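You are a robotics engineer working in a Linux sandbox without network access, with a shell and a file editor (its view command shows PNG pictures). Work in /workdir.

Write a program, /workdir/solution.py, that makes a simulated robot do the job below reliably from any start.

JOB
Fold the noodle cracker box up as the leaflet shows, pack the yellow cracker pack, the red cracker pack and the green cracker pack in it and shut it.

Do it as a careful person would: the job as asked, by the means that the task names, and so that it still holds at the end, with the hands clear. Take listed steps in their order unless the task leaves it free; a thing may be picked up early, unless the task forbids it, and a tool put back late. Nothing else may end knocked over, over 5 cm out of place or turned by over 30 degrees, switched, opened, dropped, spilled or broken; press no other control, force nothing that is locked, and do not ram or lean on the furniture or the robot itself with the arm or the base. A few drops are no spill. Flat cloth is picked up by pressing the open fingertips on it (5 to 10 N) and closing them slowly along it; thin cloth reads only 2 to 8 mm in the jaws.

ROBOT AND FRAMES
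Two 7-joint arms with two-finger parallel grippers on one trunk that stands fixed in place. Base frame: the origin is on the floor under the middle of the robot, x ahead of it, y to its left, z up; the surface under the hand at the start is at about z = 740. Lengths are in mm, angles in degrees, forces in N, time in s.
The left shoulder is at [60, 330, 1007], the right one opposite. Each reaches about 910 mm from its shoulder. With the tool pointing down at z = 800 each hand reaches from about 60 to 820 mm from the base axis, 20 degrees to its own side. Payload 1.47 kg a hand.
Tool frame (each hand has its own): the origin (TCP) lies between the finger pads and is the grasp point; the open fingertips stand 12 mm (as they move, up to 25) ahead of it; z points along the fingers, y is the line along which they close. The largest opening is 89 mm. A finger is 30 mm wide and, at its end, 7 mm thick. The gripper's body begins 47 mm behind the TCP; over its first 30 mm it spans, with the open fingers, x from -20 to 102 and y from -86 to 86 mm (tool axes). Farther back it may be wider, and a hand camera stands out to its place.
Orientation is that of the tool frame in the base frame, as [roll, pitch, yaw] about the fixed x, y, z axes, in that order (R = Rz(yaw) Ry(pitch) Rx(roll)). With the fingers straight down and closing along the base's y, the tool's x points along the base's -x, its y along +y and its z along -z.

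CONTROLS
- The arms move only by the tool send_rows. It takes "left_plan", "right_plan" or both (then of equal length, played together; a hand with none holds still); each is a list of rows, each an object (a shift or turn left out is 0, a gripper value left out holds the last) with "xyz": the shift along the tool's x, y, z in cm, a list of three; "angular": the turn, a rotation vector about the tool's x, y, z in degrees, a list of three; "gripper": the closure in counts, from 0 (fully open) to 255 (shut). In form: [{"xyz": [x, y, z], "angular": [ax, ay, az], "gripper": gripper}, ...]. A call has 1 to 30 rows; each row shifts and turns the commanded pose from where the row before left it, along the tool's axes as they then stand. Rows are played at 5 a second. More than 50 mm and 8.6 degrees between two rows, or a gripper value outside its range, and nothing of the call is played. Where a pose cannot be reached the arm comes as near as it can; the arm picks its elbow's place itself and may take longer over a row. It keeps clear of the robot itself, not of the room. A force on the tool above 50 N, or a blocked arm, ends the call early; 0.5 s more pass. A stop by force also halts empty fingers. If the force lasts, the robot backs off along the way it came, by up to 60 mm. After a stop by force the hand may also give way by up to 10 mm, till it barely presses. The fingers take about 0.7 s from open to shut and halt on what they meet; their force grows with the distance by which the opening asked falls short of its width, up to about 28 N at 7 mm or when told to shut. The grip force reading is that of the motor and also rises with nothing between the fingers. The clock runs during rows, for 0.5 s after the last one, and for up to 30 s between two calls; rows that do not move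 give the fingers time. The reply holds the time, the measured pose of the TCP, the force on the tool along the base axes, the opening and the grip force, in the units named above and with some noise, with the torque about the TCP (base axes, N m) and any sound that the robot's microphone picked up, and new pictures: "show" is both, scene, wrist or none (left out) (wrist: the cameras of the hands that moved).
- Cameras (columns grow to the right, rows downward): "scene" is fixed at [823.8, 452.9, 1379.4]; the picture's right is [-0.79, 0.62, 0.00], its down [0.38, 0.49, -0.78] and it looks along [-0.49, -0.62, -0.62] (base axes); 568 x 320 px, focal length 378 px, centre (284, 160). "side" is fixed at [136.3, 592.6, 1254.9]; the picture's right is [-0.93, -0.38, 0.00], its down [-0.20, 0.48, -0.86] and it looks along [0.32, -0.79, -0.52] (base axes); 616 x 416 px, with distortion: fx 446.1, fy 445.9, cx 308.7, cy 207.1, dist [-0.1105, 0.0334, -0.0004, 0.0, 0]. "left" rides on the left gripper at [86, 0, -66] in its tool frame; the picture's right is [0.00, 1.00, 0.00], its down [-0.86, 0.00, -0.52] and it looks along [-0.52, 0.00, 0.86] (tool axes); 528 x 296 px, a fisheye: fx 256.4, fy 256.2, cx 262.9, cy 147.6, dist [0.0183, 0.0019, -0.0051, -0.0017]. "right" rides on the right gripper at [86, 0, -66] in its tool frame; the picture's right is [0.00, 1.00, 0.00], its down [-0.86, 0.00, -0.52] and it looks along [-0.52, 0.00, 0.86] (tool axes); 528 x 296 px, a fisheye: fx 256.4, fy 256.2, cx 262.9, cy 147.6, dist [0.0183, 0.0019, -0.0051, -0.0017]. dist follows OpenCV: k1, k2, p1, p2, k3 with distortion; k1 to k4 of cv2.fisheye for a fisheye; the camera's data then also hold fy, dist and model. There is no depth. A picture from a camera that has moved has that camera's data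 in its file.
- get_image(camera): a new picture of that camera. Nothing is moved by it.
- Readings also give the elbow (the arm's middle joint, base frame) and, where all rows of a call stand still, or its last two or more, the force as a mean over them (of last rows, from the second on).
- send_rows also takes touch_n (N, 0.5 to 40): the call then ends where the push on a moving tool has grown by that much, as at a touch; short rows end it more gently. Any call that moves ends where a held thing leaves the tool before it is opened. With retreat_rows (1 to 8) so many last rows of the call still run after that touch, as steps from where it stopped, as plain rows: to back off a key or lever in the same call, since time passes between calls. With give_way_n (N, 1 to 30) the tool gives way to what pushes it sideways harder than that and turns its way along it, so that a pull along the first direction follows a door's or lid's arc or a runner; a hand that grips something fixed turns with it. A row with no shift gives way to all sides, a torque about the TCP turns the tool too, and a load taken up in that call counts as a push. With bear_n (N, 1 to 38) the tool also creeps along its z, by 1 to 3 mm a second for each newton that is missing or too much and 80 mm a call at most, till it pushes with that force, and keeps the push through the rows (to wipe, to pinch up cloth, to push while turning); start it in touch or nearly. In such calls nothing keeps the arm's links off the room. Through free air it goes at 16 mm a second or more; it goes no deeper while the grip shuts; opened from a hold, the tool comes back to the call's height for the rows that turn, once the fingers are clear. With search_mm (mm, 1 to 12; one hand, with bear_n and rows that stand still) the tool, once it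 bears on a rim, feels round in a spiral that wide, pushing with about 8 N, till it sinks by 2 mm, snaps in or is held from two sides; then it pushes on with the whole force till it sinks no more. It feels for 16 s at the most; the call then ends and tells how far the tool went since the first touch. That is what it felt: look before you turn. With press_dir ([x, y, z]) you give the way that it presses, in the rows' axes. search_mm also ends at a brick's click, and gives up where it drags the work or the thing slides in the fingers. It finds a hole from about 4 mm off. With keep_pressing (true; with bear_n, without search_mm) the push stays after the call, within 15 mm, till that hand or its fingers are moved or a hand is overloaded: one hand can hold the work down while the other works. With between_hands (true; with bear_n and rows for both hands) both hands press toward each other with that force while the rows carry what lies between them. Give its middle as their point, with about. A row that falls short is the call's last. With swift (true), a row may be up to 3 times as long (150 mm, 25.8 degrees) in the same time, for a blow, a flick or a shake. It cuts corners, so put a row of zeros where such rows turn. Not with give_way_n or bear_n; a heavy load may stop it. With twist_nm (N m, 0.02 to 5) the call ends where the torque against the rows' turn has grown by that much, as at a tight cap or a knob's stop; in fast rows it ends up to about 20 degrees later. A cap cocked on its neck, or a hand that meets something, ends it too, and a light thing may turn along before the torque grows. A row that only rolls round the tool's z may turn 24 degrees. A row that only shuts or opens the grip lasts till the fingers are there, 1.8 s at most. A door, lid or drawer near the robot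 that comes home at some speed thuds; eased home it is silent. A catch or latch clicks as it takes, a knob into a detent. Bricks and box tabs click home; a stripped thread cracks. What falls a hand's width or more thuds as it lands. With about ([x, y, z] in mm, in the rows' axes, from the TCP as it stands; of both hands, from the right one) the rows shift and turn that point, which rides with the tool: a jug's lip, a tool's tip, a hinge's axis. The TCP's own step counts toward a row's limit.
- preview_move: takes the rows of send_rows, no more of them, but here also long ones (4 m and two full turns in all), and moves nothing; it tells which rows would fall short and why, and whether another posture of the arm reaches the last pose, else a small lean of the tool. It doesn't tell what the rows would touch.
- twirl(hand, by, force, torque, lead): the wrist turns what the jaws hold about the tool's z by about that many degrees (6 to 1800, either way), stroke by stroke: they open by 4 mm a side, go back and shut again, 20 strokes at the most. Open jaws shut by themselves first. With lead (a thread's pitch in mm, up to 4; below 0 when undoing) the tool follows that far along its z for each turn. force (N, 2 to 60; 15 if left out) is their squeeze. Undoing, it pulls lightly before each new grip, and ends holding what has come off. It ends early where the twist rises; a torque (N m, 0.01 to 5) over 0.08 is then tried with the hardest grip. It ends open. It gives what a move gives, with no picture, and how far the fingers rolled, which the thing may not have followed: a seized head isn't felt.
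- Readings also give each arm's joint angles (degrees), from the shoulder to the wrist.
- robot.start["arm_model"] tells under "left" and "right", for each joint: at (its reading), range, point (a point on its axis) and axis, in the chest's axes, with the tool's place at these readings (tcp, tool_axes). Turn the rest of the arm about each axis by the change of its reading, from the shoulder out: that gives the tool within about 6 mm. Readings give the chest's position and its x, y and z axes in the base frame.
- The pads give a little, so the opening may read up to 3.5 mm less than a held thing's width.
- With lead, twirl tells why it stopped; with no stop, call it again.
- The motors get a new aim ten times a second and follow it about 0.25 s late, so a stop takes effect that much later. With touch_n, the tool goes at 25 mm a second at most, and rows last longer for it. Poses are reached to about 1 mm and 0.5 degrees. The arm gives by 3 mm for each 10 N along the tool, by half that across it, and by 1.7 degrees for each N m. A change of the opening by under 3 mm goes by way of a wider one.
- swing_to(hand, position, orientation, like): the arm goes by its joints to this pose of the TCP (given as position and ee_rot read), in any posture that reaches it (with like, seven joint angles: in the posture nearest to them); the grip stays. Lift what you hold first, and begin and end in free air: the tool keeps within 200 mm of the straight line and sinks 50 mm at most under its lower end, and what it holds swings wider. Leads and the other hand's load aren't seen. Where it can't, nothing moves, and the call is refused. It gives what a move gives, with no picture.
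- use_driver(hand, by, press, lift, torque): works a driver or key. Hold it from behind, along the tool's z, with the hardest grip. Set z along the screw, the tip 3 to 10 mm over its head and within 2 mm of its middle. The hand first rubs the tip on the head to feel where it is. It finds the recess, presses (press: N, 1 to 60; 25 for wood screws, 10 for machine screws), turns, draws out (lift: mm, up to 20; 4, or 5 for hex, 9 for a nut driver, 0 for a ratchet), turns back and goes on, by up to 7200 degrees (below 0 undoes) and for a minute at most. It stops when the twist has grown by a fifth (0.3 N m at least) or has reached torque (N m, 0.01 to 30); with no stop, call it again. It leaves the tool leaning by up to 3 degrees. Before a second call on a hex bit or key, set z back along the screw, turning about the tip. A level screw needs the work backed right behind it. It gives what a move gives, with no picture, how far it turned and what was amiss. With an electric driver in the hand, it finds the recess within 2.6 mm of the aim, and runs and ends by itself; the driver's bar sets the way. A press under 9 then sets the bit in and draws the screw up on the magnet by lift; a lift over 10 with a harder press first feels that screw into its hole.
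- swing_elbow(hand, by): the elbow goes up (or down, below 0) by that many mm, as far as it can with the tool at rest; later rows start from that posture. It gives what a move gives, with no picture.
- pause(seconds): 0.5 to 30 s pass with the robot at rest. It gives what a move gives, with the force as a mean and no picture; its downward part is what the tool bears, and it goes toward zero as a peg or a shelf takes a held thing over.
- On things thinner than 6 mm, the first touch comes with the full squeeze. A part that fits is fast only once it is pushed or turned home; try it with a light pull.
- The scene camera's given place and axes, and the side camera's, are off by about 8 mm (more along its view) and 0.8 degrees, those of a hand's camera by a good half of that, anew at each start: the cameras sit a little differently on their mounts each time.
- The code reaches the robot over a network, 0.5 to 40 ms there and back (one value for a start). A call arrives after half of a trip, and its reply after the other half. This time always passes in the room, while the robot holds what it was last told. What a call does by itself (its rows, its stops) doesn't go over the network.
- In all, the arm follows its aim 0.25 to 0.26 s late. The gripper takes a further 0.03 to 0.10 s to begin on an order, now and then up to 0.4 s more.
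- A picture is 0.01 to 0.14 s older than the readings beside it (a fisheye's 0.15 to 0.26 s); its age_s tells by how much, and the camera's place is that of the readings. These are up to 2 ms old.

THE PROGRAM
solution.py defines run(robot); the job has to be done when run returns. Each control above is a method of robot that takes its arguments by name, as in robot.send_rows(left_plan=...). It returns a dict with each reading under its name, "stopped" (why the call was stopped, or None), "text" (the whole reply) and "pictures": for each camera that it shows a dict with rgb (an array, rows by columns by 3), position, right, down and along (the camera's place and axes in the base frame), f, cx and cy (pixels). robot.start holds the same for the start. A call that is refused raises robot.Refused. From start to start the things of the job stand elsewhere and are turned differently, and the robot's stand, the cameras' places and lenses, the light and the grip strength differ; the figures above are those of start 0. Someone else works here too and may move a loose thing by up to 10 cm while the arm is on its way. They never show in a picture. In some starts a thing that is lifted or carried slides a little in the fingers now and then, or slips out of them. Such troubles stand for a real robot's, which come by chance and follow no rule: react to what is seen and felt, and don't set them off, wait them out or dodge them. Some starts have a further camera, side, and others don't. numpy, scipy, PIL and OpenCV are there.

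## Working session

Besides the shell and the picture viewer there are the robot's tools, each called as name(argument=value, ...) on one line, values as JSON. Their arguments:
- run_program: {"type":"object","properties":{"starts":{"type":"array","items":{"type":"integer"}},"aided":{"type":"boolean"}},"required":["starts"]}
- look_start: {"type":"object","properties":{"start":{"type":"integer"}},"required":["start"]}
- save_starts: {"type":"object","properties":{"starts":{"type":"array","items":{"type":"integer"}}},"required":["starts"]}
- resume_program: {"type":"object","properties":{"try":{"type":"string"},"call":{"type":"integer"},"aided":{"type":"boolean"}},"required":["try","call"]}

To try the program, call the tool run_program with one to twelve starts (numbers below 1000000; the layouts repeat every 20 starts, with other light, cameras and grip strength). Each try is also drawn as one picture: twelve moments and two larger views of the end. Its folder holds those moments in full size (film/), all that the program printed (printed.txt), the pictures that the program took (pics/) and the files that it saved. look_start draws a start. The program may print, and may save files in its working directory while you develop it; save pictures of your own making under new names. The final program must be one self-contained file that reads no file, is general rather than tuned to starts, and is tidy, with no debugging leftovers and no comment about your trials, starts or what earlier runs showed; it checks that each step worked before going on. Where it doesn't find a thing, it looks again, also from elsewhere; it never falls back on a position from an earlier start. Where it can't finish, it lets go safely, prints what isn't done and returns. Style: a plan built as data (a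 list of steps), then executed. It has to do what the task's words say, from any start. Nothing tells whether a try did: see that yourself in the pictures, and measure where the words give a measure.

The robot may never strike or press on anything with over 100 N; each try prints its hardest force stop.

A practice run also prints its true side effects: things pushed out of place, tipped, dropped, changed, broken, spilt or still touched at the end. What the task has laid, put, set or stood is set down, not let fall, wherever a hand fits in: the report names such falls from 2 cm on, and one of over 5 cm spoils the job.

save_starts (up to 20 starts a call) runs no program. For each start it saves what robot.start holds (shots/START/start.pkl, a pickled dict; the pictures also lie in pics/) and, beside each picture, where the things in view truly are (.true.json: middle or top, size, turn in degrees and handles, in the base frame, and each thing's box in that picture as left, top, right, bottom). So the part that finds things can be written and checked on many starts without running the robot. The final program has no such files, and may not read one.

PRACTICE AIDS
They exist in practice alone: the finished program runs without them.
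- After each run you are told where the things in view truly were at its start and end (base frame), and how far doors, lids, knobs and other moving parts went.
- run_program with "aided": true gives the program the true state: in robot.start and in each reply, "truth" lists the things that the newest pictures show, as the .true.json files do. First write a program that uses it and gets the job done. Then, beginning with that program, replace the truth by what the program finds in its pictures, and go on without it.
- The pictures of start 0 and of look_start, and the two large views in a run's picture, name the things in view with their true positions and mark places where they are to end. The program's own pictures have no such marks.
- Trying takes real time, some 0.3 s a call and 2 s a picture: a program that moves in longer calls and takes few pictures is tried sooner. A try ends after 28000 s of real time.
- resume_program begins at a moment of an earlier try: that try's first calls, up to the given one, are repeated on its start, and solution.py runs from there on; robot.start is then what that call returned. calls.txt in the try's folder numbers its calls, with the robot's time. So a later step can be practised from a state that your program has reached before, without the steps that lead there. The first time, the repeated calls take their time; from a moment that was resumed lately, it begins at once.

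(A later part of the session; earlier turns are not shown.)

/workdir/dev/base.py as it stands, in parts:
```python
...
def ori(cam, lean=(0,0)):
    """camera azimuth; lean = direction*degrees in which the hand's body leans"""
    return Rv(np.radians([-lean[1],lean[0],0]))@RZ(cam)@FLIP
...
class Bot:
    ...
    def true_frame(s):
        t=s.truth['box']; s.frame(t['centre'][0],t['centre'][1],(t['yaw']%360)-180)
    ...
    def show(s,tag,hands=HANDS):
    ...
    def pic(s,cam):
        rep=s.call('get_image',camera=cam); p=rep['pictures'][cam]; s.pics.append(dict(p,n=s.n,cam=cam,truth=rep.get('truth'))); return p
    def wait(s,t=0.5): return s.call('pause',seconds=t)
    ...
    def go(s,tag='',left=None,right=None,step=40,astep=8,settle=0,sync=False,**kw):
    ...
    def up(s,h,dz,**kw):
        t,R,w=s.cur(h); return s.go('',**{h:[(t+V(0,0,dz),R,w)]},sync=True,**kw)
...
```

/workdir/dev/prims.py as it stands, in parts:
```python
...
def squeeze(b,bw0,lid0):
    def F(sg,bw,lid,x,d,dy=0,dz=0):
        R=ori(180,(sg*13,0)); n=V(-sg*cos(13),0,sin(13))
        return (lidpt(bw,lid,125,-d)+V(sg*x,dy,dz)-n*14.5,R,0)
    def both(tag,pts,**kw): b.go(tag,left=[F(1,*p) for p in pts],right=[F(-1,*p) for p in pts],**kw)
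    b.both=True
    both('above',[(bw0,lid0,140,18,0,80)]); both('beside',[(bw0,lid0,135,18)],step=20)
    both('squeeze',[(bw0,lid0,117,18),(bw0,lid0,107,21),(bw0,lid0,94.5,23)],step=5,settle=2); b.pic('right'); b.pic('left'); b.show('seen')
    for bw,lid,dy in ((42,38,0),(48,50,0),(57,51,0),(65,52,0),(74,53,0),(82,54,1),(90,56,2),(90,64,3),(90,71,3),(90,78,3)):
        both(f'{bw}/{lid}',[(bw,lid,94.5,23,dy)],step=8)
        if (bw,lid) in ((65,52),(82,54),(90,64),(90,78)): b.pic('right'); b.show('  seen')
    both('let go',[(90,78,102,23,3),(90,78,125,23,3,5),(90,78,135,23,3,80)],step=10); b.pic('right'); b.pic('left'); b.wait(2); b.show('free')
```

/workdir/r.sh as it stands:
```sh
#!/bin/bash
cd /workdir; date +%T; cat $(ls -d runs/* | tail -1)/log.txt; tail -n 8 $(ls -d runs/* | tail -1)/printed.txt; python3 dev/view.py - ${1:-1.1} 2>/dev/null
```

```bash
cd /workdir; for n in 7 9 11 13 14 15 25; do echo "#### e$n"; cat dev/e$n.py; done; cat dev/cam.py dev/view.py dev/maps.py; ls runs; ls runs/041*; cat runs/041*/log.txt | tail -20
```

```text
#### e7
def main(b):
    b.true_frame()
    b.go('',left=[((55,45,100),ori(80),0)],right=[((-120,0,100),ori(-90),70)])
    b.hold('left',(55,45,3),ori(80))
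    side(b,'right',-1,-90,10)
    b.up('left',100); b.true_frame()
    b.go('',left=[((120,40,110),ori(90),70)],right=[((-55,-50,110),ori(-90),0)])
    b.hold('right',(-55,-50,3),ori(-90))
    side(b,'left',1,90,10)
    b.up('right',70); b.true_frame()
    b.go('',left=[((130,90,110),ori(0),60)])
    b.hold('right',(15,-58,3),ori(-90,(0,-12)))
    ear(b,'left',1,1,74,0)
    b.go('',left=[((-130,90,110),ori(0),60)])
    ear(b,'left',-1,1,74,0)
    b.at('',left=[((0,150,200),ori(0),70)]); b.pic('left'); b.show('ears'); b.true_frame()
#### e9
def main(b):
    b.true_frame()
    for sg,th in ((1,155),(-1,155)):
        o=V(sg*101.5,35,0); out=sg*X; R=ori(90,3*out[:2])
        b.at('',left=[pad(o+out*28+Z*90,R,70,-out)]); b.pic('left')
        b.go('',left=[pad(o+out*28+Z*36,R,70,-out)])
        crease(b,'left',o,out,90,th,5)
        b.up('left',30)
    b.go('',left=[((130,90,110),ori(0),60)]); b.pic('left'); b.true_frame()
    ear(b,'left',1,1,85,0,30)
    b.go('',left=[((-130,90,110),ori(0),60)])
    ear(b,'left',-1,1,85,0,30)
    b.at('',left=[((0,150,120),ori(0),70)]); b.pic('left'); b.wait(); b.show('ears'); b.true_frame()
    P=lift(b,'left',V(0,140,0),Y,48,0)
    overfold(b,'left',P,148,1,2)
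    b.pic('left'); b.true_frame()
    raise_front(b,'left'); b.pic('left')
    roll(b,'left'); b.pic('left')
    b.go('squeeze',left=[AB(85,24,0,4)],settle=2)
    b.go('down',left=[AB(85,19,0,4)],step=2,settle=2)
    b.go('open',left=[AB(92,24,0,24),AB(92,80,0,24)],step=15,settle=2)
    b.at('',left=[((0,60,150),ori(0),70)]); b.pic('left'); b.show('end')
#### e11
def main(b):
    b.true_frame(); h='left'
    P=lift_inner(b,h)
    b.go('up',left=[P(12,36),P(0,35)],step=8)
    b.go('over',left=[P(1+37*cos(t),3+37*sin(t)) for t in (110,125)],step=8)
    b.go('over',left=[P(1+35*cos(140),3+35*sin(140)),P(1+32*cos(152),2+32*sin(152))],step=8,settle=8)
    b.go('off',left=[P(-5,38),P(25,40),P(30,75)],step=20)
    b.pic('left'); b.true_frame()
    raise_front(b,'left'); b.pic('left')
    b.go('lean',left=[AB(91,36,42,72)],step=8); 
    for phi,s,l in ((160,38,38),(180,40,25),(200,42,12),(220,42,3),(235,41,0),(248,39,0),(258,37,0),(265,35,0),(270,34,0)):
        b.go(f'roll{phi}',left=[rollway(phi,s,l)],step=4,astep=5)
        if b.F[h][2]>25: b.pic(h); raise RuntimeError('jam')
    b.pic(h)
    b.go('squeeze',left=[AB(83,17,0,0)],settle=3); b.pic(h)
#### e13
def main(b):
    b.true_frame(); h='left'; b.show('start')
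    for sg in (1,-1):
        o=V(sg*101.5,40,0); out=sg*X; R=ori(90,3*out[:2]); P=lambda x,z:pad(o+out*x+Z*z,R,60,-out)
        b.at('',left=[P(22,90)])
        b.go('push',left=[P(22,34),P(4,34),P(-2,34)],step=12,settle=2)
        b.go('off',left=[P(15,34),P(15,90)],step=20)
    b.go('',left=[((0,150,100),ori(0),60)]); b.pic(h); b.show('sides')
    raise_front(b,'left'); b.pic('left')
    b.go('lean',left=[AB(90,37,38,72)],step=8); 
    for phi,s,l,h3 in ((165,30,38,(88,56.5)),(180,32,28,(88,56.5)),(200,33,16,(87,56.5)),(220,35,6,(85,56)),(235,36,0,(83,55)),(248,36,0,(81.5,54)),(258,36,0,(80.5,53)),(265,35,0,(80,52)),(270,35,0,(80,51))):
        b.go(f'roll{phi}',left=[rollway(phi,s,l,h3=h3)],step=4,astep=5)
        if b.F[h][2]>28: b.pic(h); raise RuntimeError('jam')
    b.pic(h)
    b.go('squeeze',left=[AB(83,16,0,0)],settle=3); b.pic(h)
    b.go('down',left=[AB(83,11,0,0)],step=2,settle=3); b.pic(h)
#### e14
def main(b):
    b.true_frame(); b.both=True; b.show('start'); b.cw['left']=0
    t,R,w=b.cur('right'); tl,Rl,wl=b.cur('left')
    b.go('loose',left=[(tl,Rl,10.5)],settle=4)
    for dz in (3,6,8,10,12):
        b.go('press',right=[(t+V(0.25*dz,0,-dz),R,0)],left=[(tl-Z*dz*0.4,Rl,10.5)],step=2)
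        if b.F['right'][2]>38: break
    b.pic('left'); b.wait(1); b.show('held')
    b.go('wiggle',left=[(tl-Z*6,Rl,13)],settle=3)
    b.go('wiggle',left=[(tl-Z*6,Rl,0)],settle=3)
    b.go('wiggle',left=[(tl-Z*10,Rl,0)],step=2,settle=3)
    b.go('up',right=[((-72,80,70),R,0),((-90,0,120),R,0)],step=15)
    t,R,w=b.cur('left')
    b.go('open',left=[(t,R,30)],settle=3); b.up('left',100); b.pic('left'); b.wait(2); b.show('end')
#### e15
def main(b):
    b.true_frame(); b.cw['left']=30
    b.go('',right=[((-120,-110,120),ori(0),60)])
    grab_front(b); carry(b,385,-110,5); b.pic('left'); b.wait(); b.show('moved')
    b.go('',right=[((-130,-90,110),ori(0),60)]); b.pic('right'); b.true_frame()
    ear(b,'right',-1,-1,90,0,14)
    b.go('',right=[((130,-90,110),ori(0),60)]); b.pic('right'); b.true_frame()
    ear(b,'right',1,-1,90,0,14)
    b.go('',right=[((120,-210,120),ori(-90),70)]); b.pic('right')
    drop_front(b); b.pic('left'); b.true_frame(); b.show('ears')
    Rl=ori(80,(0,12))
    b.go('',left=[((-30,-175,110),Rl,0)]); b.hold('left',(-30,-175,3),Rl)
    wing(b,'right',V(97,-205,0),X,40,-90,166,4); b.pic('right')
    b.up('left',60); b.up('right',50); b.true_frame()
    b.go('',right=[((120,-300,130),ori(-90),70),((-120,-300,130),ori(-90),70),((-120,-210,120),ori(-90),70)])
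    b.go('',left=[((30,-175,70),Rl,0)]); b.hold('left',(30,-175,3),Rl)
    wing(b,'right',V(-97,-205,0),-X,40,-90,166,4); b.pic('right')
    b.up('left',40); b.up('right',50); b.true_frame()
    b.go('',right=[((-100,-310,120),ori(0),70),((0,-310,100),ori(0),70)])
    b.hold('left',(0,-185,3),Rl)
    wing(b,'right',V(0,-297.7,0),-Y,41.3,0,115,0); b.pic('right')
    b.up('left',110); b.wait(); b.show('end')
#### e25
def main(b):
    b.true_frame(); b.cw['left']=0; b.cw['right']=60
    Rl=ori(80,(0,12))
    panel(b,'right',V(97,-205,0),X,40,-90,106,0,first=False); b.pic('right')
    b.up('left',60); b.up('right',50); b.true_frame()
    b.go('',right=[((120,-300,130),ori(-90),70),((-120,-300,130),ori(-90),70),((-120,-210,120),ori(-90),70)])
    b.go('',left=[((30,-175,70),Rl,0)]); b.hold('left',(30,-175,3),Rl); b.true_frame()
    panel(b,'right',V(-97,-205,0),-X,40,-90,106,0); b.pic('right')
    b.up('left',40); b.up('right',50); b.true_frame()
    b.go('',right=[((-100,-310,120),ori(0),70),((0,-310,100),ori(0),70)])
    b.hold('left',(0,-185,3),Rl); b.true_frame()
    panel(b,'right',V(0,-297.7,0),-Y,41.3,0,172,4); b.pic('right')
    b.up('left',110); b.wait(); b.show('flat'); b.true_frame()
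    b.go('',left=[((55,83,120),ori(0),40)],right=[((-105,-220,130),ori(0),70),((-105,-220,130),ori(90),70)]); b.pic('left'); b.true_frame()
    grab_front(b,x=55); raise_lid(b); b.pic('right'); drop_front(b); b.pic('left'); b.show('raised'); b.true_frame()
    b.go('',left=[((80,60,240),ori(0),0),((150,-100,240),ori(180),0)],right=[((-150,-120,240),ori(180),0)]); b.pic('right'); b.true_frame(); b.show('ready')
    squeeze(b,38,b.ang('lid'))
    b.go('',left=[((150,100,200),ori(180),0)],right=[((-20,45,150),ori(180),0)])
    b.go('home',right=[((-20,45,85),ori(180),0),((-20,45,50),ori(180),0)],step=5,settle=5)
    b.up('right',100); b.pic('right'); b.show('shut')
    for i in range(3): b.wait(10); b.show('later')
import numpy as np, cv2
def project(pic, P):
    P=np.asarray(P,float); d=P-np.asarray(pic['position'])
    x=d@np.asarray(pic['right']); y=d@np.asarray(pic['down']); z=d@np.asarray(pic['along'])
    f=pic['f']; fy=pic.get('fy',f); m=pic.get('model'); k=pic.get('dist')
    if m=='fisheye':
        r=np.hypot(x,y)+1e-9; t=np.arctan2(r,z); t2=t*t
        td=t*(1+t2*(k[0]+t2*(k[1]+t2*(k[2]+t2*k[3]))))
        td=np.where(t>1.35,10,td)
        a=x/r*td; b=y/r*td
    else:
        z=np.where(z>1,z,1e-3); a=x/z; b=y/z
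        if m=='radial':
            r2=a*a+b*b; s=1+r2*(k[0]+r2*(k[1]+r2*k[4]))
            a,b=a*s+2*k[2]*a*b+k[3]*(r2+2*a*a), b*s+k[2]*(r2+2*b*b)+2*k[3]*a*b
    return np.stack([f*a+pic['cx'],fy*b+pic['cy']],-1)
def ortho(pic,o,ex,ey,xr,yr,res):
    xs=np.arange(xr[0],xr[1],res); ys=np.arange(yr[0],yr[1],res)
    P=np.asarray(o,float)+xs[None,:,None]*np.asarray(ex)+ys[:,None,None]*np.asarray(ey)
    uv=project(pic,P).astype(np.float32)
    return cv2.remap(np.ascontiguousarray(pic['rgb']),uv[...,0]-0.0,uv[...,1]-0.0,cv2.INTER_CUBIC)
import pickle,cv2,numpy as np,sys,glob
d=sorted(glob.glob('/workdir/runs/*'))[-1] if sys.argv[1]=='-' else glob.glob('/workdir/runs/'+sys.argv[1]+'*')[0]
P=pickle.load(open(d+'/log.pkl','rb'))['pics']
idx=[int(a) for a in sys.argv[3:]] or range(len(P)); sc=float(sys.argv[2])
ims=[]
for i in idx:
    im=cv2.resize(P[i]['rgb'],(int(528*sc),int(296*sc)),interpolation=cv2.INTER_CUBIC)
    if P[i]['cam'] in('left','right'): im=im[::-1,::-1].copy()
    cv2.putText(im,f"{i}:{P[i]['n']}{P[i]['cam']}",(5,15),0,0.5,(255,0,255),1); ims.append(im)
k=2 if sc>1.1 else 3
k=min(k,len(ims))
while len(ims)%k: ims.append(ims[0]*0)
cv2.imwrite('/workdir/pics/v.png',np.vstack([np.hstack(ims[i:i+k]) for i in range(0,len(ims),k)])[...,::-1])
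import json,glob,numpy as np,cv2,pickle
OUT=np.array([(101.5,-86.5),(103,-137),(140,-137),(148,-118),(150,-83),(150,83),(148,125),(136,142),(101,142),(99,188),(-99,188),(-101,142),(-136,142),(-148,125),(-150,83),(-150,-83),(-148,-118),(-140,-137),(-97,-137),(-137,-178),(-137,-275),(-97,-290),(-92,-298),(-80,-339),(80,-339),(92,-298),(97,-290),(137,-275),(137,-178),(97,-137)])
def things(n):
    T={}
    for f in glob.glob(f'/workdir/shots/{n}/pics/*.true.json'):
        for t in json.load(open(f))['things']:
            if 'size' in t and 'centre' in t: T[(t['name'],tuple(t['centre']))]=t
    return list(T.values())
def R(a): a=np.radians(a); return np.array([[np.cos(a),-np.sin(a)],[np.sin(a),np.cos(a)]])
if __name__=='__main__':
    ims=[]
    for n in range(20):
        im=np.full((300,420,3),255,np.uint8); s=0.33
        px=lambda P:np.int32(np.c_[200-np.array(P)[:,1]*s,290-(np.array(P)[:,0]-50)*s])
        for x in range(200,900,100): cv2.polylines(im,[px([(x,-700),(x,700)])],0,(225,225,225))
        for y in range(-600,700,100): cv2.polylines(im,[px([(100,y),(900,y)])],0,(225,225,225) if y else (150,150,150))
        txt=str(n)
        for t in things(n):
            c=np.array(t['centre'][:2]); h=np.array(t['size'][:2])/2
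            if t['name']=='noodle cracker box':
                a=t['yaw']%360-180; cv2.polylines(im,[px(OUT@R(a).T+c)],1,(30,90,160),1); txt+=f' {c[0]:.0f},{c[1]:.0f},{a:.0f}'
            col={'yellow':(0,200,230),'red':(0,0,220),'green':(0,160,0)}.get(t['name'].split()[0],(90,90,90)) if 'pack' in t['name'] else (90,90,90)
            cv2.polylines(im,[px((np.array([(1,1),(1,-1),(-1,-1),(-1,1)])*h)@R(t['yaw']).T+c)],1,col,2 if 'pack' in t['name'] else 1)
        cv2.putText(im,txt,(3,295),0,0.5,(0,0,0),1); cv2.rectangle(im,(0,0),(419,299),(0,0,0)); ims.append(im)
    cv2.imwrite('/workdir/pics/maps.png',np.vstack([np.hstack(ims[i:i+4]) for i in range(0,20,4)]))
002_start2
003_start2
004_start2
005_start2
006_start2
007_start2
008_start2
009_start2
010_start2
011_start2
012_start2
013_start2
014_start2
015_start2
016_start1
017_start1
018_start1
019_start1
020_start1
021_start1
022_start1
023_start1
024_start1
025_start1
026_start1
027_start1
028_start1
029_start1
030_start1
031_start1
032_start1
033_start1
034_start1
035_start1
036_start1
037_start1
038_start1
039_start1
040_start1
041_start1
calls.txt
film
film.png
log.pkl
log.txt
pics
printed.txt
solution.py
    yellow [-51.3  -2.4  13. ] red [53.9 -3.8 13. ] green [182.7 161.6  10. ]
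 30  534s spread   L[ 0.2 -1.4 13.9] F[ 0.1 -0.1  0. ] w36 box[0. 0. 1.]0/0 RS=91 LS=91 FW=90 WT=80 IW=99 RBE=88 LBE=87 BW=39 LID=25 RW=52 LW?53 FL=99
    yellow [-57.3  -2.   13. ] red [57.9 -3.  13. ] green [182.7 161.6  10. ]
 35  540s spread   L[ 0.1 -2.5 10.9] F[ 0.1  0.3 -0.1] w36 box[0. 0. 1.]0/0 RS=91 LS=91 FW=90 WT=80 IW=99 RBE=88 LBE=87 BW=39 LID=25 RW=52 LW?53 FL=99
    yellow [-58.3  -1.9  13. ] red [58.9 -3.1 13. ] green [182.7 161.6  10. ]
 40  546s spread   L[ 0.1 -0.9  8. ] F[ 0.1 -0.1 -0.1] w36 box[0. 0. 1.]0/0 RS=91 LS=91 FW=90 WT=80 IW=99 RBE=88 LBE=87 BW=39 LID=25 RW=52 LW?53 FL=99
    yellow [-58.3  -1.9  13. ] red [58.9 -3.1 13. ] green [182.7 161.6  10. ]
 45  552s spread   L[ 0.3 -1.7 15.4] F[-0.4  0.7  2.9] w58 box[0. 0. 1.]0/0 RS=91 LS=91 FW=90 WT=80 IW=99 RBE=88 LBE=87 BW=39 LID=25 RW=52 LW?53 FL=99
    yellow [-63.3  -2.6  13. ] red [62.9 -3.4 13. ] green [182.7 161.6  10. ]
 50  559s grip     L[182.1 161.4  12.2] F[ 0.3 -0.1 -0.5] w52 box[0. 0. 1.]0/0 RS?91 LS=91 FW=90 WT=80 IW=99 RBE?88 LBE=87 BW?39 LID=25 RW=52 LW?53 FL=99
 51  561s lift     L[183.  161.5  74.9] F[-0.1  0.1 -0.4] w52 box[0. 0. 1.]0/0 RS?91 LS=91 FW=90 WT=80 IW=99 RBE=88 LBE=87 BW?39 LID=25 RW=52 LW?53 FL=99
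 54  566s set      L[ 0.7 -2.2 15.5] F[-0.4  0.7  2. ] w52 box[0. 0. 1.]0/0 RS=91 LS=91 FW=90 WT=80 IW=99 RBE=88 LBE=87 BW=39 LID=25 RW=52 LW?53 FL=99
    yellow [-63.3  -2.6  13. ] red [64.9 -3.5 13. ] green [ 0.9 -1.1 13. ]
 60  574s grab     L[-0.2 82.7 27. ] F[-0.2  0.3 -0.2] w10 box[-0.1 -1.   1. ]0/0 RS=91 LS=91 FW=90 WT=80 IW=100 RBE=88 LBE=87 BW=38 LID=25 RW=52 LW?53 FL=99
 61  576s carry    L[ 0.1 82.1 26.9] F[-0.7 -0.3  4.6] w10 box[ 0.9 -1.1  1. ]0/0 RS=91 LS=91 FW=90 WT=80 IW=101 RBE=88 LBE=87 BW=38 LID?25 RW=52 LW?53 FL=99
    yellow [-62.5  -2.6  13. ] red [65.9 -3.8 13. ] green [ 0.8 -2.1 13. ]
 64  579s moved    L[ -0.6  83.2 117.1] F[ 0.1  1.2 -0.7] w27 R[-143.8 -330.4  239.9] F[0.8 0.2 0.1] w0 box[ 0.9 -1.1  1. ]0/0 RS=91 LS=91 FW=90 WT=78 IW=101 RBE=88 LBE=87 BW=38 LID?25 RW=52 LW?53 FL=99
 66  585s ready    L[ 150.6 -102.   219.7] F[-0.6 -0.6 -0.6] w0 R[-149.7 -119.5  239.7] F[ 0.5 -0.2  0.2] w0 box[0. 0. 1.]0/0 RS=91 LS=91 FW?90 WT=78 IW?101 RBE=88 LBE=87 BW=38 LID=25 RW=52 LW=53 FL=99
 67  587s SHORT    L[ 152.2 -144.6  223.8] F[ 0.5  0.3 -0.8] w0 R[-152.9 -165.4  227.6] F[0.3 0.4 0.4] w0 box[0. 0. 1.]0/0 RS=91 LS=91 FW?90 WT=78 IW?101 RBE=88 LBE=87 BW=38 LID=25 RW=52 LW=53 FL=99 REACH:row 2 (row 2: the arm is stretched; short by 23.0 mm and 4.0
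FAILED reach
```

```bash
cd /workdir; python3 - <<'E'
s=open('dev/prims.py').read()
s=s.replace("both('above',[(bw0,lid0,140,18,0,80)])","both('above',[(bw0,lid0,140,18,55,20)])")
s=s.replace("(90,78,135,23,3,80)]","(90,78,135,23,3,60)]")
open('dev/prims.py','w').write(s)
E
cat > dev/e27.py <<'E'
def main(b):
    b.true_frame(); b.cw['left']=0; b.cw['right']=0
    squeeze(b,38,25)
    b.go('',left=[((150,150,200),ori(180),0)]); b.go('',right=[((-20,45,150),ori(180),0)])
    b.go('home',right=[((-20,45,85),ori(180),0),((-20,45,50),ori(180),0)],step=5,settle=5)
    b.up('right',100); b.pic('right'); b.show('shut')
    for i in range(3): b.wait(10); b.show('later')
E
cat dev/base.py dev/prims.py dev/e27.py > solution.py
```

```text
(no output)
```

resume_program(try="041_start1", call=405, aided=true)

```text
start 1: the program ran to its end; ended at 651 s after 31 calls; force stops 0; side effects: none; picture: runs/042_start1/film.png
truly, at the start (base frame, mm): noodle cracker box middle [388.0, -211.0, 741.0], turned -177.0 degrees; yellow cracker pack middle [407.0, 53.0, 750.0], turned 23.0 degrees; noodle cracker box inside top [388.0, -213.0, 743.0], turned -177.0 degrees; red cracker pack middle [385.0, 191.0, 750.0], turned -15.0 degrees; green cracker pack middle [566.0, 61.0, 750.0], turned -132.0 degrees; bamboo slat middle [405.0, 292.0, 756.0], turned 0.0 degrees; dowel cap middle [550.0, 330.0, 749.0], turned 90.0 degrees; bamboo slat middle [405.0, 346.0, 756.0], turned 0.0 degrees; dowel cap middle [605.0, 330.0, 749.0], turned 90.0 degrees; dowel cap middle [550.0, 385.0, 749.0], turned 90.0 degrees; bamboo slat middle [405.0, 400.0, 756.0], turned 0.0 degrees; dowel cap middle [605.0, 385.0, 749.0], turned 90.0 degrees; bamboo slat middle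 [405.0, 454.0, 756.0], turned 0.0 degrees; noodle cracker box front wall middle [382.0, -101.0, 741.0], turned to -0.0 degrees (shut 90.0, open 0.0); noodle cracker box left side middle [513.0, -205.0, 741.0], turned to 0.0 degrees (shut 90.0, open 0.0); noodle cracker box wall top middle [380.0, -73.0, 741.0], turned to -0.0 degrees (shut 90.0, open 0.0)
truly, at the end (base frame, mm): noodle cracker box middle [375.0, 26.0, 741.0], turned -176.0 degrees; yellow cracker pack middle [311.0, 18.0, 753.0], turned 94.0 degrees; noodle cracker box inside top [375.0, 24.0, 743.0], turned -176.0 degrees; red cracker pack middle [440.0, 29.0, 753.0], turned 95.0 degrees; green cracker pack middle [375.0, 25.0, 753.0], turned -85.0 degrees; noodle cracker box wall top middle [368.0, 109.0, 790.0], turned to 78.4 degrees (shut 90.0, open 0.0); noodle cracker box lid middle [375.0, 21.0, 789.0], turned to 90.0 degrees (shut 90.0, open 0.0); noodle cracker box lid flap middle [369.0, 99.0, 769.0], turned to 98.9 degrees (shut 90.0, open 0.0); noodle cracker box inner wall middle [369.0, 105.0, 767.0], turned to 100.6 degrees (shut 90.0, open 0.0); noodle cracker box front wall middle [368.0, 112.0, 766.0], turned to 89.5 degrees (shut 90.0, open 0.0); noodle cracker box right lid wing middle [278.0, 16.0, 770.0], turned to 88.0 degrees (shut 90.0, open 0.0); noodle cracker box right side middle [274.0, 18.0, 766.0], turned to 90.8 degrees (shut 90.0, open 0.0); noodle cracker box left lid wing middle [472.0, 32.0, 770.0], turned to 87.9 degrees (shut 90.0, open 0.0); noodle cracker box back wall middle [382.0, -61.0, 766.0], turned to 90.5 degrees (shut 90.0, open 0.0); noodle cracker box left side middle [476.0, 34.0, 766.0], turned to 90.6 degrees (shut 90.0, open 0.0); noodle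 cracker box right back ear middle [307.0, -63.0, 765.0], turned to 90.0 degrees (shut 90.0, open 0.0)
truly, parts that move: noodle cracker box front wall turns from 90 (shut) to 0 (open) degrees: -0 at the start, -0 to 89.7 on the way, 89.5 at the end; noodle cracker box left side turns from 90 (shut) to 0 (open) degrees: 0 at the start, 0 to 90.7 on the way, 90.6 at the end; noodle cracker box wall top turns from 90 (shut) to 0 (open) degrees: -0 at the start, -0 to 80.2 on the way, 78.4 at the end; noodle cracker box right lid wing turns from 90 (shut) to 0 (open) degrees: 52.1 at the start, 52 to 90.6 on the way, 88 at the end; noodle cracker box inner wall turns from 90 (shut) to 0 (open) degrees: 98.8 at the start, 98.8 to 100.6 on the way, 100.6 at the end; noodle cracker box lid flap turns from 90 (shut) to 0 (open) degrees: 99 at the start, 98.9 to 99 on the way, 98.9 at the end; noodle cracker box lid turns from 90 (shut) to 0 (open) degrees: 25.1 at the start, 24.8 to 90 on the way, 90 at the end; noodle cracker box right back ear turns from 90 (shut) to 0 (open) degrees: 87.5 at the start, 87.5 to 90 on the way, 90 at the end
```

```bash
cd /workdir; ./r.sh 1.1 | sed -E 's/ (RS|LS|RFE|LFE|FW|WT|IW|RBE|LBE)[=?][0-9]+//g'
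```

```text
14:06:09
  1  587s above    L[ 153.6 -109.8  166.7] F[ 0.6 -0.7 -1.1] w0 R[-153.9 -110.2  168. ] F[ 0.4 -0.   0.1] w0 box[0. 0. 1.]0/0 BW=38 LID=25 RW=52 LW=53 FL=99
  2  588s beside   L[ 149.8 -163.5  146.6] F[0.  0.4 0.8] w0 R[-148.8 -164.7  146.7] F[ 0.6 -0.6 -1. ] w0 box[0. 0. 1.]0/0 BW=38 LID=25 RW=52 LW=53 FL=99
  3  592s squeeze  L[ 114.3 -157.7  150.2] F[ 6.5  0.2 -0.1] w0 R[-111.2 -160.8  148.8] F[-7.3 -0.6  1.7] w0 box[ 1.  -0.1  1. ]0/0 BW=41 LID=26 RW=90 LW=91 FL=99
  5  592s seen     L[ 114.3 -157.7  150.2] F[ 6.5  0.2 -0.1] w0 R[-111.2 -160.8  148.8] F[-7.3 -0.6  1.7] w0 box[ 1.  -0.1  1. ]0/0 BW=41 LID=26 RW=90 LW=91 FL=99
  6  593s 42/38    L[ 114.1 -118.9  159.2] F[6.  0.5 0. ] w0 R[-111.3 -121.8  157.4] F[-6.2  0.3  0.7] w0 box[1.3 2.9 1. ]0/0 BW=47 LID=35 RW=90 LW=93 FL=99
  7  595s 48/50    L[113.7 -76.3 156.8] F[7.  0.2 0.2] w0 R[-111.   -78.7  154.7] F[-8.3  0.6  2.2] w0 box[1.3 3.9 1. ]0/0 BW=52 LID=48 RW=90 LW=93 FL=99
  8  596s 57/51    L[113.4 -50.1 152.4] F[ 7.5 -0.8  1. ] w0 R[-111.1  -52.4  150.5] F[-6.2  0.7 -0.1] w0 box[1.3 3.9 1. ]0/0 BW=60 LID=50 RW=91 LW=93 FL=99
  9  597s 65/52    L[113.5 -27.  144.7] F[6.9 0.7 0.7] w0 R[-111.3  -29.3  143.2] F[-7.5 -0.   1.9] w0 box[1.4 4.9 1. ]0/0 BW=67 LID=52 RW=90 LW=94 FL=99
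 10  597s   seen   L[113.5 -27.  144.7] F[6.9 0.7 0.7] w0 R[-111.3  -29.3  143.2] F[-7.5 -0.   1.9] w0 box[1.4 4.9 1. ]0/0 BW=67 LID=52 RW=90 LW=94 FL=99
 11  599s 74/53    L[113.2  -4.1 132.4] F[ 6.5 -0.2  0.7] w0 R[-111.6   -6.3  130.8] F[-6.3  0.4  0.8] w0 box[1.3 3.9 1. ]0/0 BW?67 LID=53 RW=90 LW=93 FL=99
 12  600s 82/54    L[113.  16. 118.] F[ 7.3 -0.6 -0.6] w0 R[-111.7   13.9  116.6] F[-6.5  0.4  1.3] w0 box[1.3 3.9 2. ]0/0 BW?67 LID=54 RW=90 LW=94 FL=99
 13  600s   seen   L[113.  16. 118.] F[ 7.3 -0.6 -0.6] w0 R[-111.7   13.9  116.6] F[-6.5  0.4  1.3] w0 box[1.3 3.9 2. ]0/0 BW?67 LID=54 RW=90 LW=94 FL=99
 14  601s 90/56    L[113.   33.3  99.3] F[ 5.8 -1.1  0. ] w0 R[-111.7   32.3   98.4] F[-7.2 -0.8  0.8] w0 box[0.5 6.  1. ]-1/0 BW?67 LID=57 RW=90 LW=94 FL=99
 15  602s 90/64    L[112.6  41.   82.2] F[ 6.2  0.5 -0.3] w0 R[-111.7   39.3   81.2] F[-6.8 -0.6  2.4] w0 box[0.6 7.  1. ]0/0 BW?67 LID=66 RW=90 LW=94 FL=99
 16  602s   seen   L[112.6  41.   82.2] F[ 6.2  0.5 -0.3] w0 R[-111.7   39.3   81.2] F[-6.8 -0.6  2.4] w0 box[0.6 7.  1. ]0/0 BW?67 LID=66 RW=90 LW=94 FL=99
 17  603s 90/71    L[112.9  44.4  67.4] F[4.6 0.3 0.4] w0 R[-112.2   43.    66.2] F[-4.1 -0.   1.3] w0 box[0.6 7.  1. ]-1/0 BW?67 LID=73 RW=89 LW=93 FL=99
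 18  604s 90/78    L[113.   45.4  51.5] F[ 5.4  0.2 -1.1] w0 R[-111.9   44.3   50.7] F[-5.4  1.4  2.3] w0 box[0.6 7.  1. ]-1/0 BW?67 LID=80 RW=89 LW=93 FL=99
 19  604s   seen   L[113.   45.4  51.5] F[ 5.4  0.2 -1.1] w0 R[-111.9   44.3   50.7] F[-5.4  1.4  2.3] w0 box[0.6 7.  1. ]-1/0 BW?67 LID=80 RW=89 LW=93 FL=99
 20  607s let go   L[149.7  43.9 109.1] F[0.2 0.1 0. ] w0 R[-150.4   43.4  109.3] F[ 0.   1.5 -0.8] w0 box[0.6 7.  1. ]-1/0 BW?67 LID=80 RW=88 LW=88 FL=99
 23  610s free     L[149.8  44.  109.2] F[ 0.1 -0.1 -0. ] w0 R[-150.5   43.4  109.3] F[0.1 0.1 0. ] w0 box[0.6 7.  1. ]-1/0 BW?67 LID=80 RW=88 LW=88 FL=99
 26  618s home     L[150.4 150.7 197.6] F[-0.2  0.1 -0.2] w0 R[-21.1  45.8  49.7] F[0.4 0.5 2.6] w0 box[0.6 7.  1. ]-1/0 BW=90 LID=90 RW=88 LW=88 FL=99
 28  619s shut     L[150.4 150.7 197.5] F[-0.3  0.4 -0.6] w0 R[-22.1  45.5 149.9] F[-0.2  0.9 -0.1] w0 box[0.6 7.  1. ]-1/0 BW=90 LID=90 RW=88 LW=88 FL=99
 29  630s later    L[150.4 150.7 197.5] F[ 0. -0.  0.] w0 R[-22.   45.4 149.5] F[-0.1 -0.  -0. ] w0 box[0.6 7.  1. ]-1/0 BW=90 LID=90 RW=88 LW=88 FL=99
 30  640s later    L[150.4 150.7 197.5] F[0.  0.1 0. ] w0 R[-22.   45.4 149.5] F[-0. -0.  0.] w0 box[0.6 7.  1. ]-1/0 BW=90 LID=90 RW=88 LW=88 FL=99
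 31  651s later    L[150.4 150.7 197.5] F[-0.  0. -0.] w0 R[-22.   45.4 149.5] F[ 0.1  0.  -0. ] w0 box[0.6 7.  1. ]-1/0 BW=90 LID=90 RW=88 LW=88 FL=99
```

View /workdir/runs/042_start1/film.png

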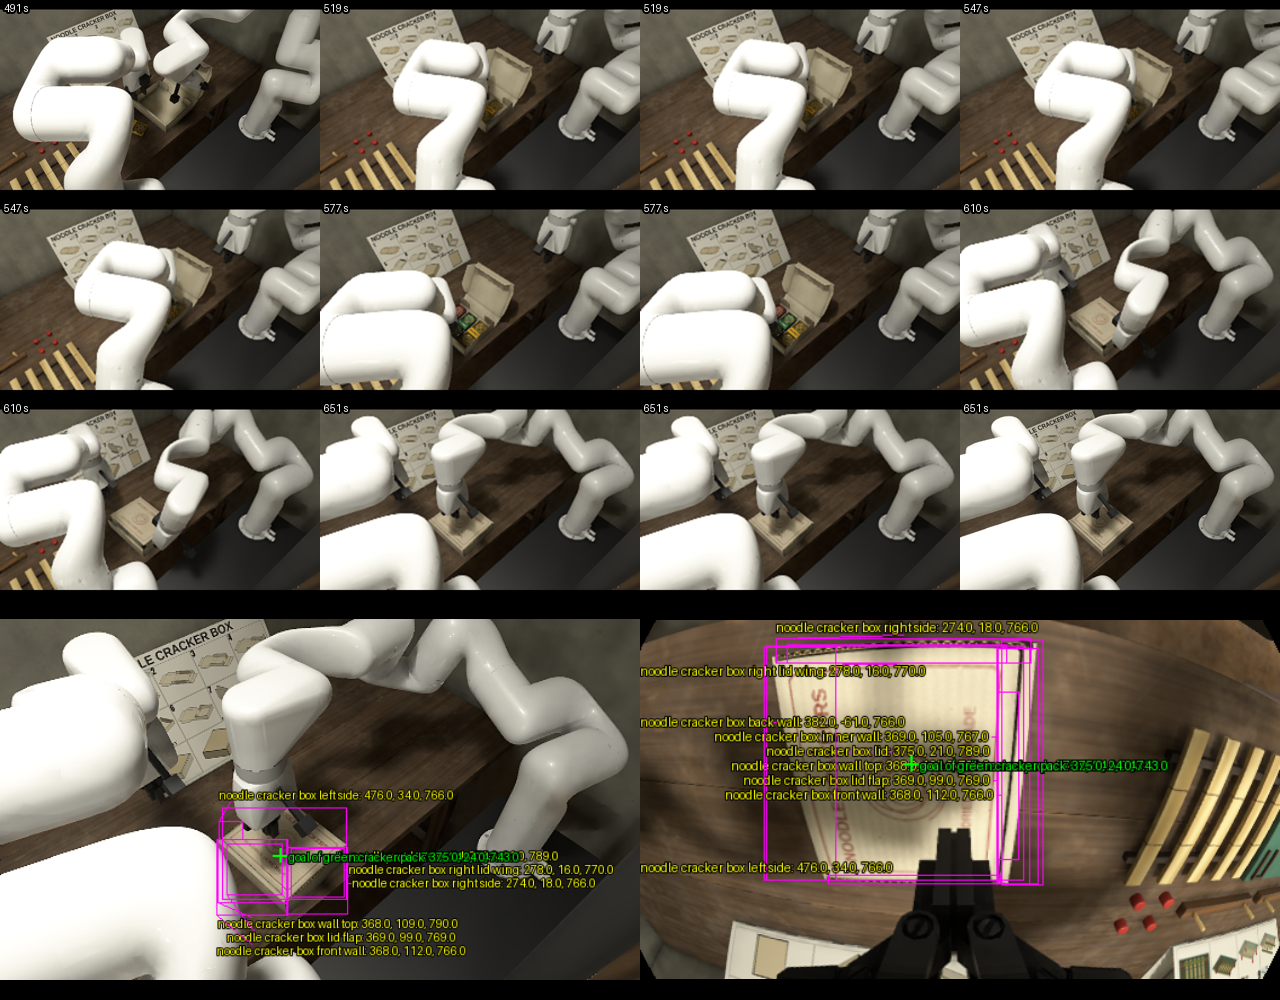

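```bash
cd /workdir
python3 - <<'E'
import pickle,json,glob
s=pickle.load(open('shots/1/start.pkl','rb'))
print(s.keys())
for k,p in s['pictures'].items(): print(k,{a:(b if a!='rgb' else b.shape) for a,b in p.items()})
print([ (n,'side' in pickle.load(open(f'shots/{n}/start.pkl','rb'))['pictures']) for n in range(20)])
t=json.load(open('shots/1/pics/000_scene.true.json'))
for x in t['things'][:8]: print(x)
E
```

```text
dict_keys(['stopped', 'text', 'clock', 'left_position', 'left_ee_rot', 'left_wrist_force', 'left_torque', 'left_grip_width', 'left_grip_force', 'left_joint angles', 'left_elbow', 'right_position', 'right_ee_rot', 'right_wrist_force', 'right_torque', 'right_grip_width', 'right_grip_force', 'right_joint angles', 'right_elbow', 'chest position', 'chest axes', 'pictures', 'arm_model'])
scene {'position': array([ -42. ,  292.5, 1537.3]), 'right': array([-0.672 , -0.7406,  0.    ]), 'down': array([-0.5774,  0.5239, -0.6262]), 'along': array([ 0.4638, -0.4208, -0.7797]), 'f': 396.5, 'cx': 284.0, 'cy': 160.0, 'age_s': 0.096, 'rgb': (320, 568, 3)}
right {'position': array([ 343.3, -172.1, 1142. ]), 'right': array([-9.e-04,  1.e+00,  9.e-04]), 'down': array([8.554e-01, 4.000e-04, 5.180e-01]), 'along': array([ 0.518 ,  0.0012, -0.8554]), 'f': 256.4, 'cx': 262.9, 'cy': 147.6, 'fy': 256.2, 'dist': array([ 0.0183,  0.0019, -0.0051, -0.0017]), 'model': 'fisheye', 'age_s': 0.226, 'rgb': (296, 528, 3)}
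left {'position': array([ 401. ,  216. , 1049.9]), 'right': array([-0.0018,  1.    ,  0.0012]), 'down': array([8.56e-01, 8.00e-04, 5.17e-01]), 'along': array([ 0.517,  0.002, -0.856]), 'f': 256.4, 'cx': 262.9, 'cy': 147.6, 'fy': 256.2, 'dist': array([ 0.0183,  0.0019, -0.0051, -0.0017]), 'model': 'fisheye', 'age_s': 0.194, 'rgb': (296, 528, 3)}
side {'position': array([-202.1, 1301.6, 1355.1]), 'right': array([-0.9135, -0.4069,  0.    ]), 'down': array([-0.1333,  0.2993, -0.9448]), 'along': array([ 0.3844, -0.863 , -0.3277]), 'f': 504.3, 'cx': 308.7, 'cy': 207.1, 'fy': 504.1, 'dist': array([-0.1105,  0.0334, -0.0004,  0.    ,  0.    ]), 'model': 'radial', 'age_s': 0.068, 'rgb': (416, 616, 3)}
[(0, True), (1, True), (2, True), (3, True), (4, True), (5, True), (6, True), (7, True), (8, True), (9, True), (10, True), (11, True), (12, True), (13, True), (14, True), (15, True), (16, True), (17, True), (18, True), (19, True)]
{'name': 'noodle cracker box', 'centre': [388.0, -211.0, 741.0], 'size': [203.0, 173.0, 3.0], 'yaw': -177.0, 'tilt': 0, 'foot_top_z': [740.0, 743.0], 'box': [268, 120, 369, 198]}
{'name': 'yellow cracker pack', 'centre': [407.0, 53.0, 750.0], 'size': [125.0, 52.0, 20.0], 'yaw': 23.0, 'tilt': 0, 'foot_top_z': [740.0, 760.0], 'box': [206, 187, 262, 226]}
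{'name': 'noodle cracker box inside', 'top': [388.0, -213.0, 743.0], 'size': [176.0, 136.0], 'yaw': -177.0}
{'name': 'red cracker pack', 'centre': [385.0, 191.0, 750.0], 'size': [125.0, 52.0, 20.0], 'yaw': -15.0, 'tilt': 0, 'foot_top_z': [740.0, 760.0], 'box': [170, 219, 211, 278]}
{'name': 'green cracker pack', 'centre': [566.0, 61.0, 750.0], 'size': [125.0, 52.0, 20.0], 'yaw': -132.0, 'tilt': 0, 'foot_top_z': [740.0, 760.0], 'box': [167, 158, 219, 179]}
{'name': 'bamboo slat', 'centre': [405.0, 292.0, 756.0], 'size': [200.0, 24.0, 8.0], 'yaw': 0.0, 'tilt': 0, 'foot_top_z': [752.0, 760.0], 'box': [117, 234, 174, 309]}
{'name': 'dowel cap', 'centre': [550.0, 330.0, 749.0], 'size': [19.0, 19.0, 18.0], 'yaw': 90.0, 'tilt': 0, 'foot_top_z': [740.0, 758.0], 'box': [93, 231, 104, 242]}
{'name': 'bamboo slat', 'centre': [405.0, 346.0, 756.0], 'size': [200.0, 24.0, 8.0], 'yaw': 0.0, 'tilt': 0, 'foot_top_z': [752.0, 760.0], 'box': [94, 249, 151, 320]}
```

```bash
cd /workdir; python3 - <<'E'
import pickle,cv2,numpy as np
ims=[]
for n in range(20):
    s=pickle.load(open(f'shots/{n}/start.pkl','rb'))
    im=cv2.resize(s['pictures']['right']['rgb'],(396,222),interpolation=cv2.INTER_AREA)
    cv2.putText(im,str(n),(5,15),0,0.5,(255,0,255),1); ims.append(im)
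cv2.imwrite('pics/v.png',np.vstack([np.hstack(ims[i:i+4]) for i in range(0,20,4)])[...,::-1])
E
```

```text
(no output)
```

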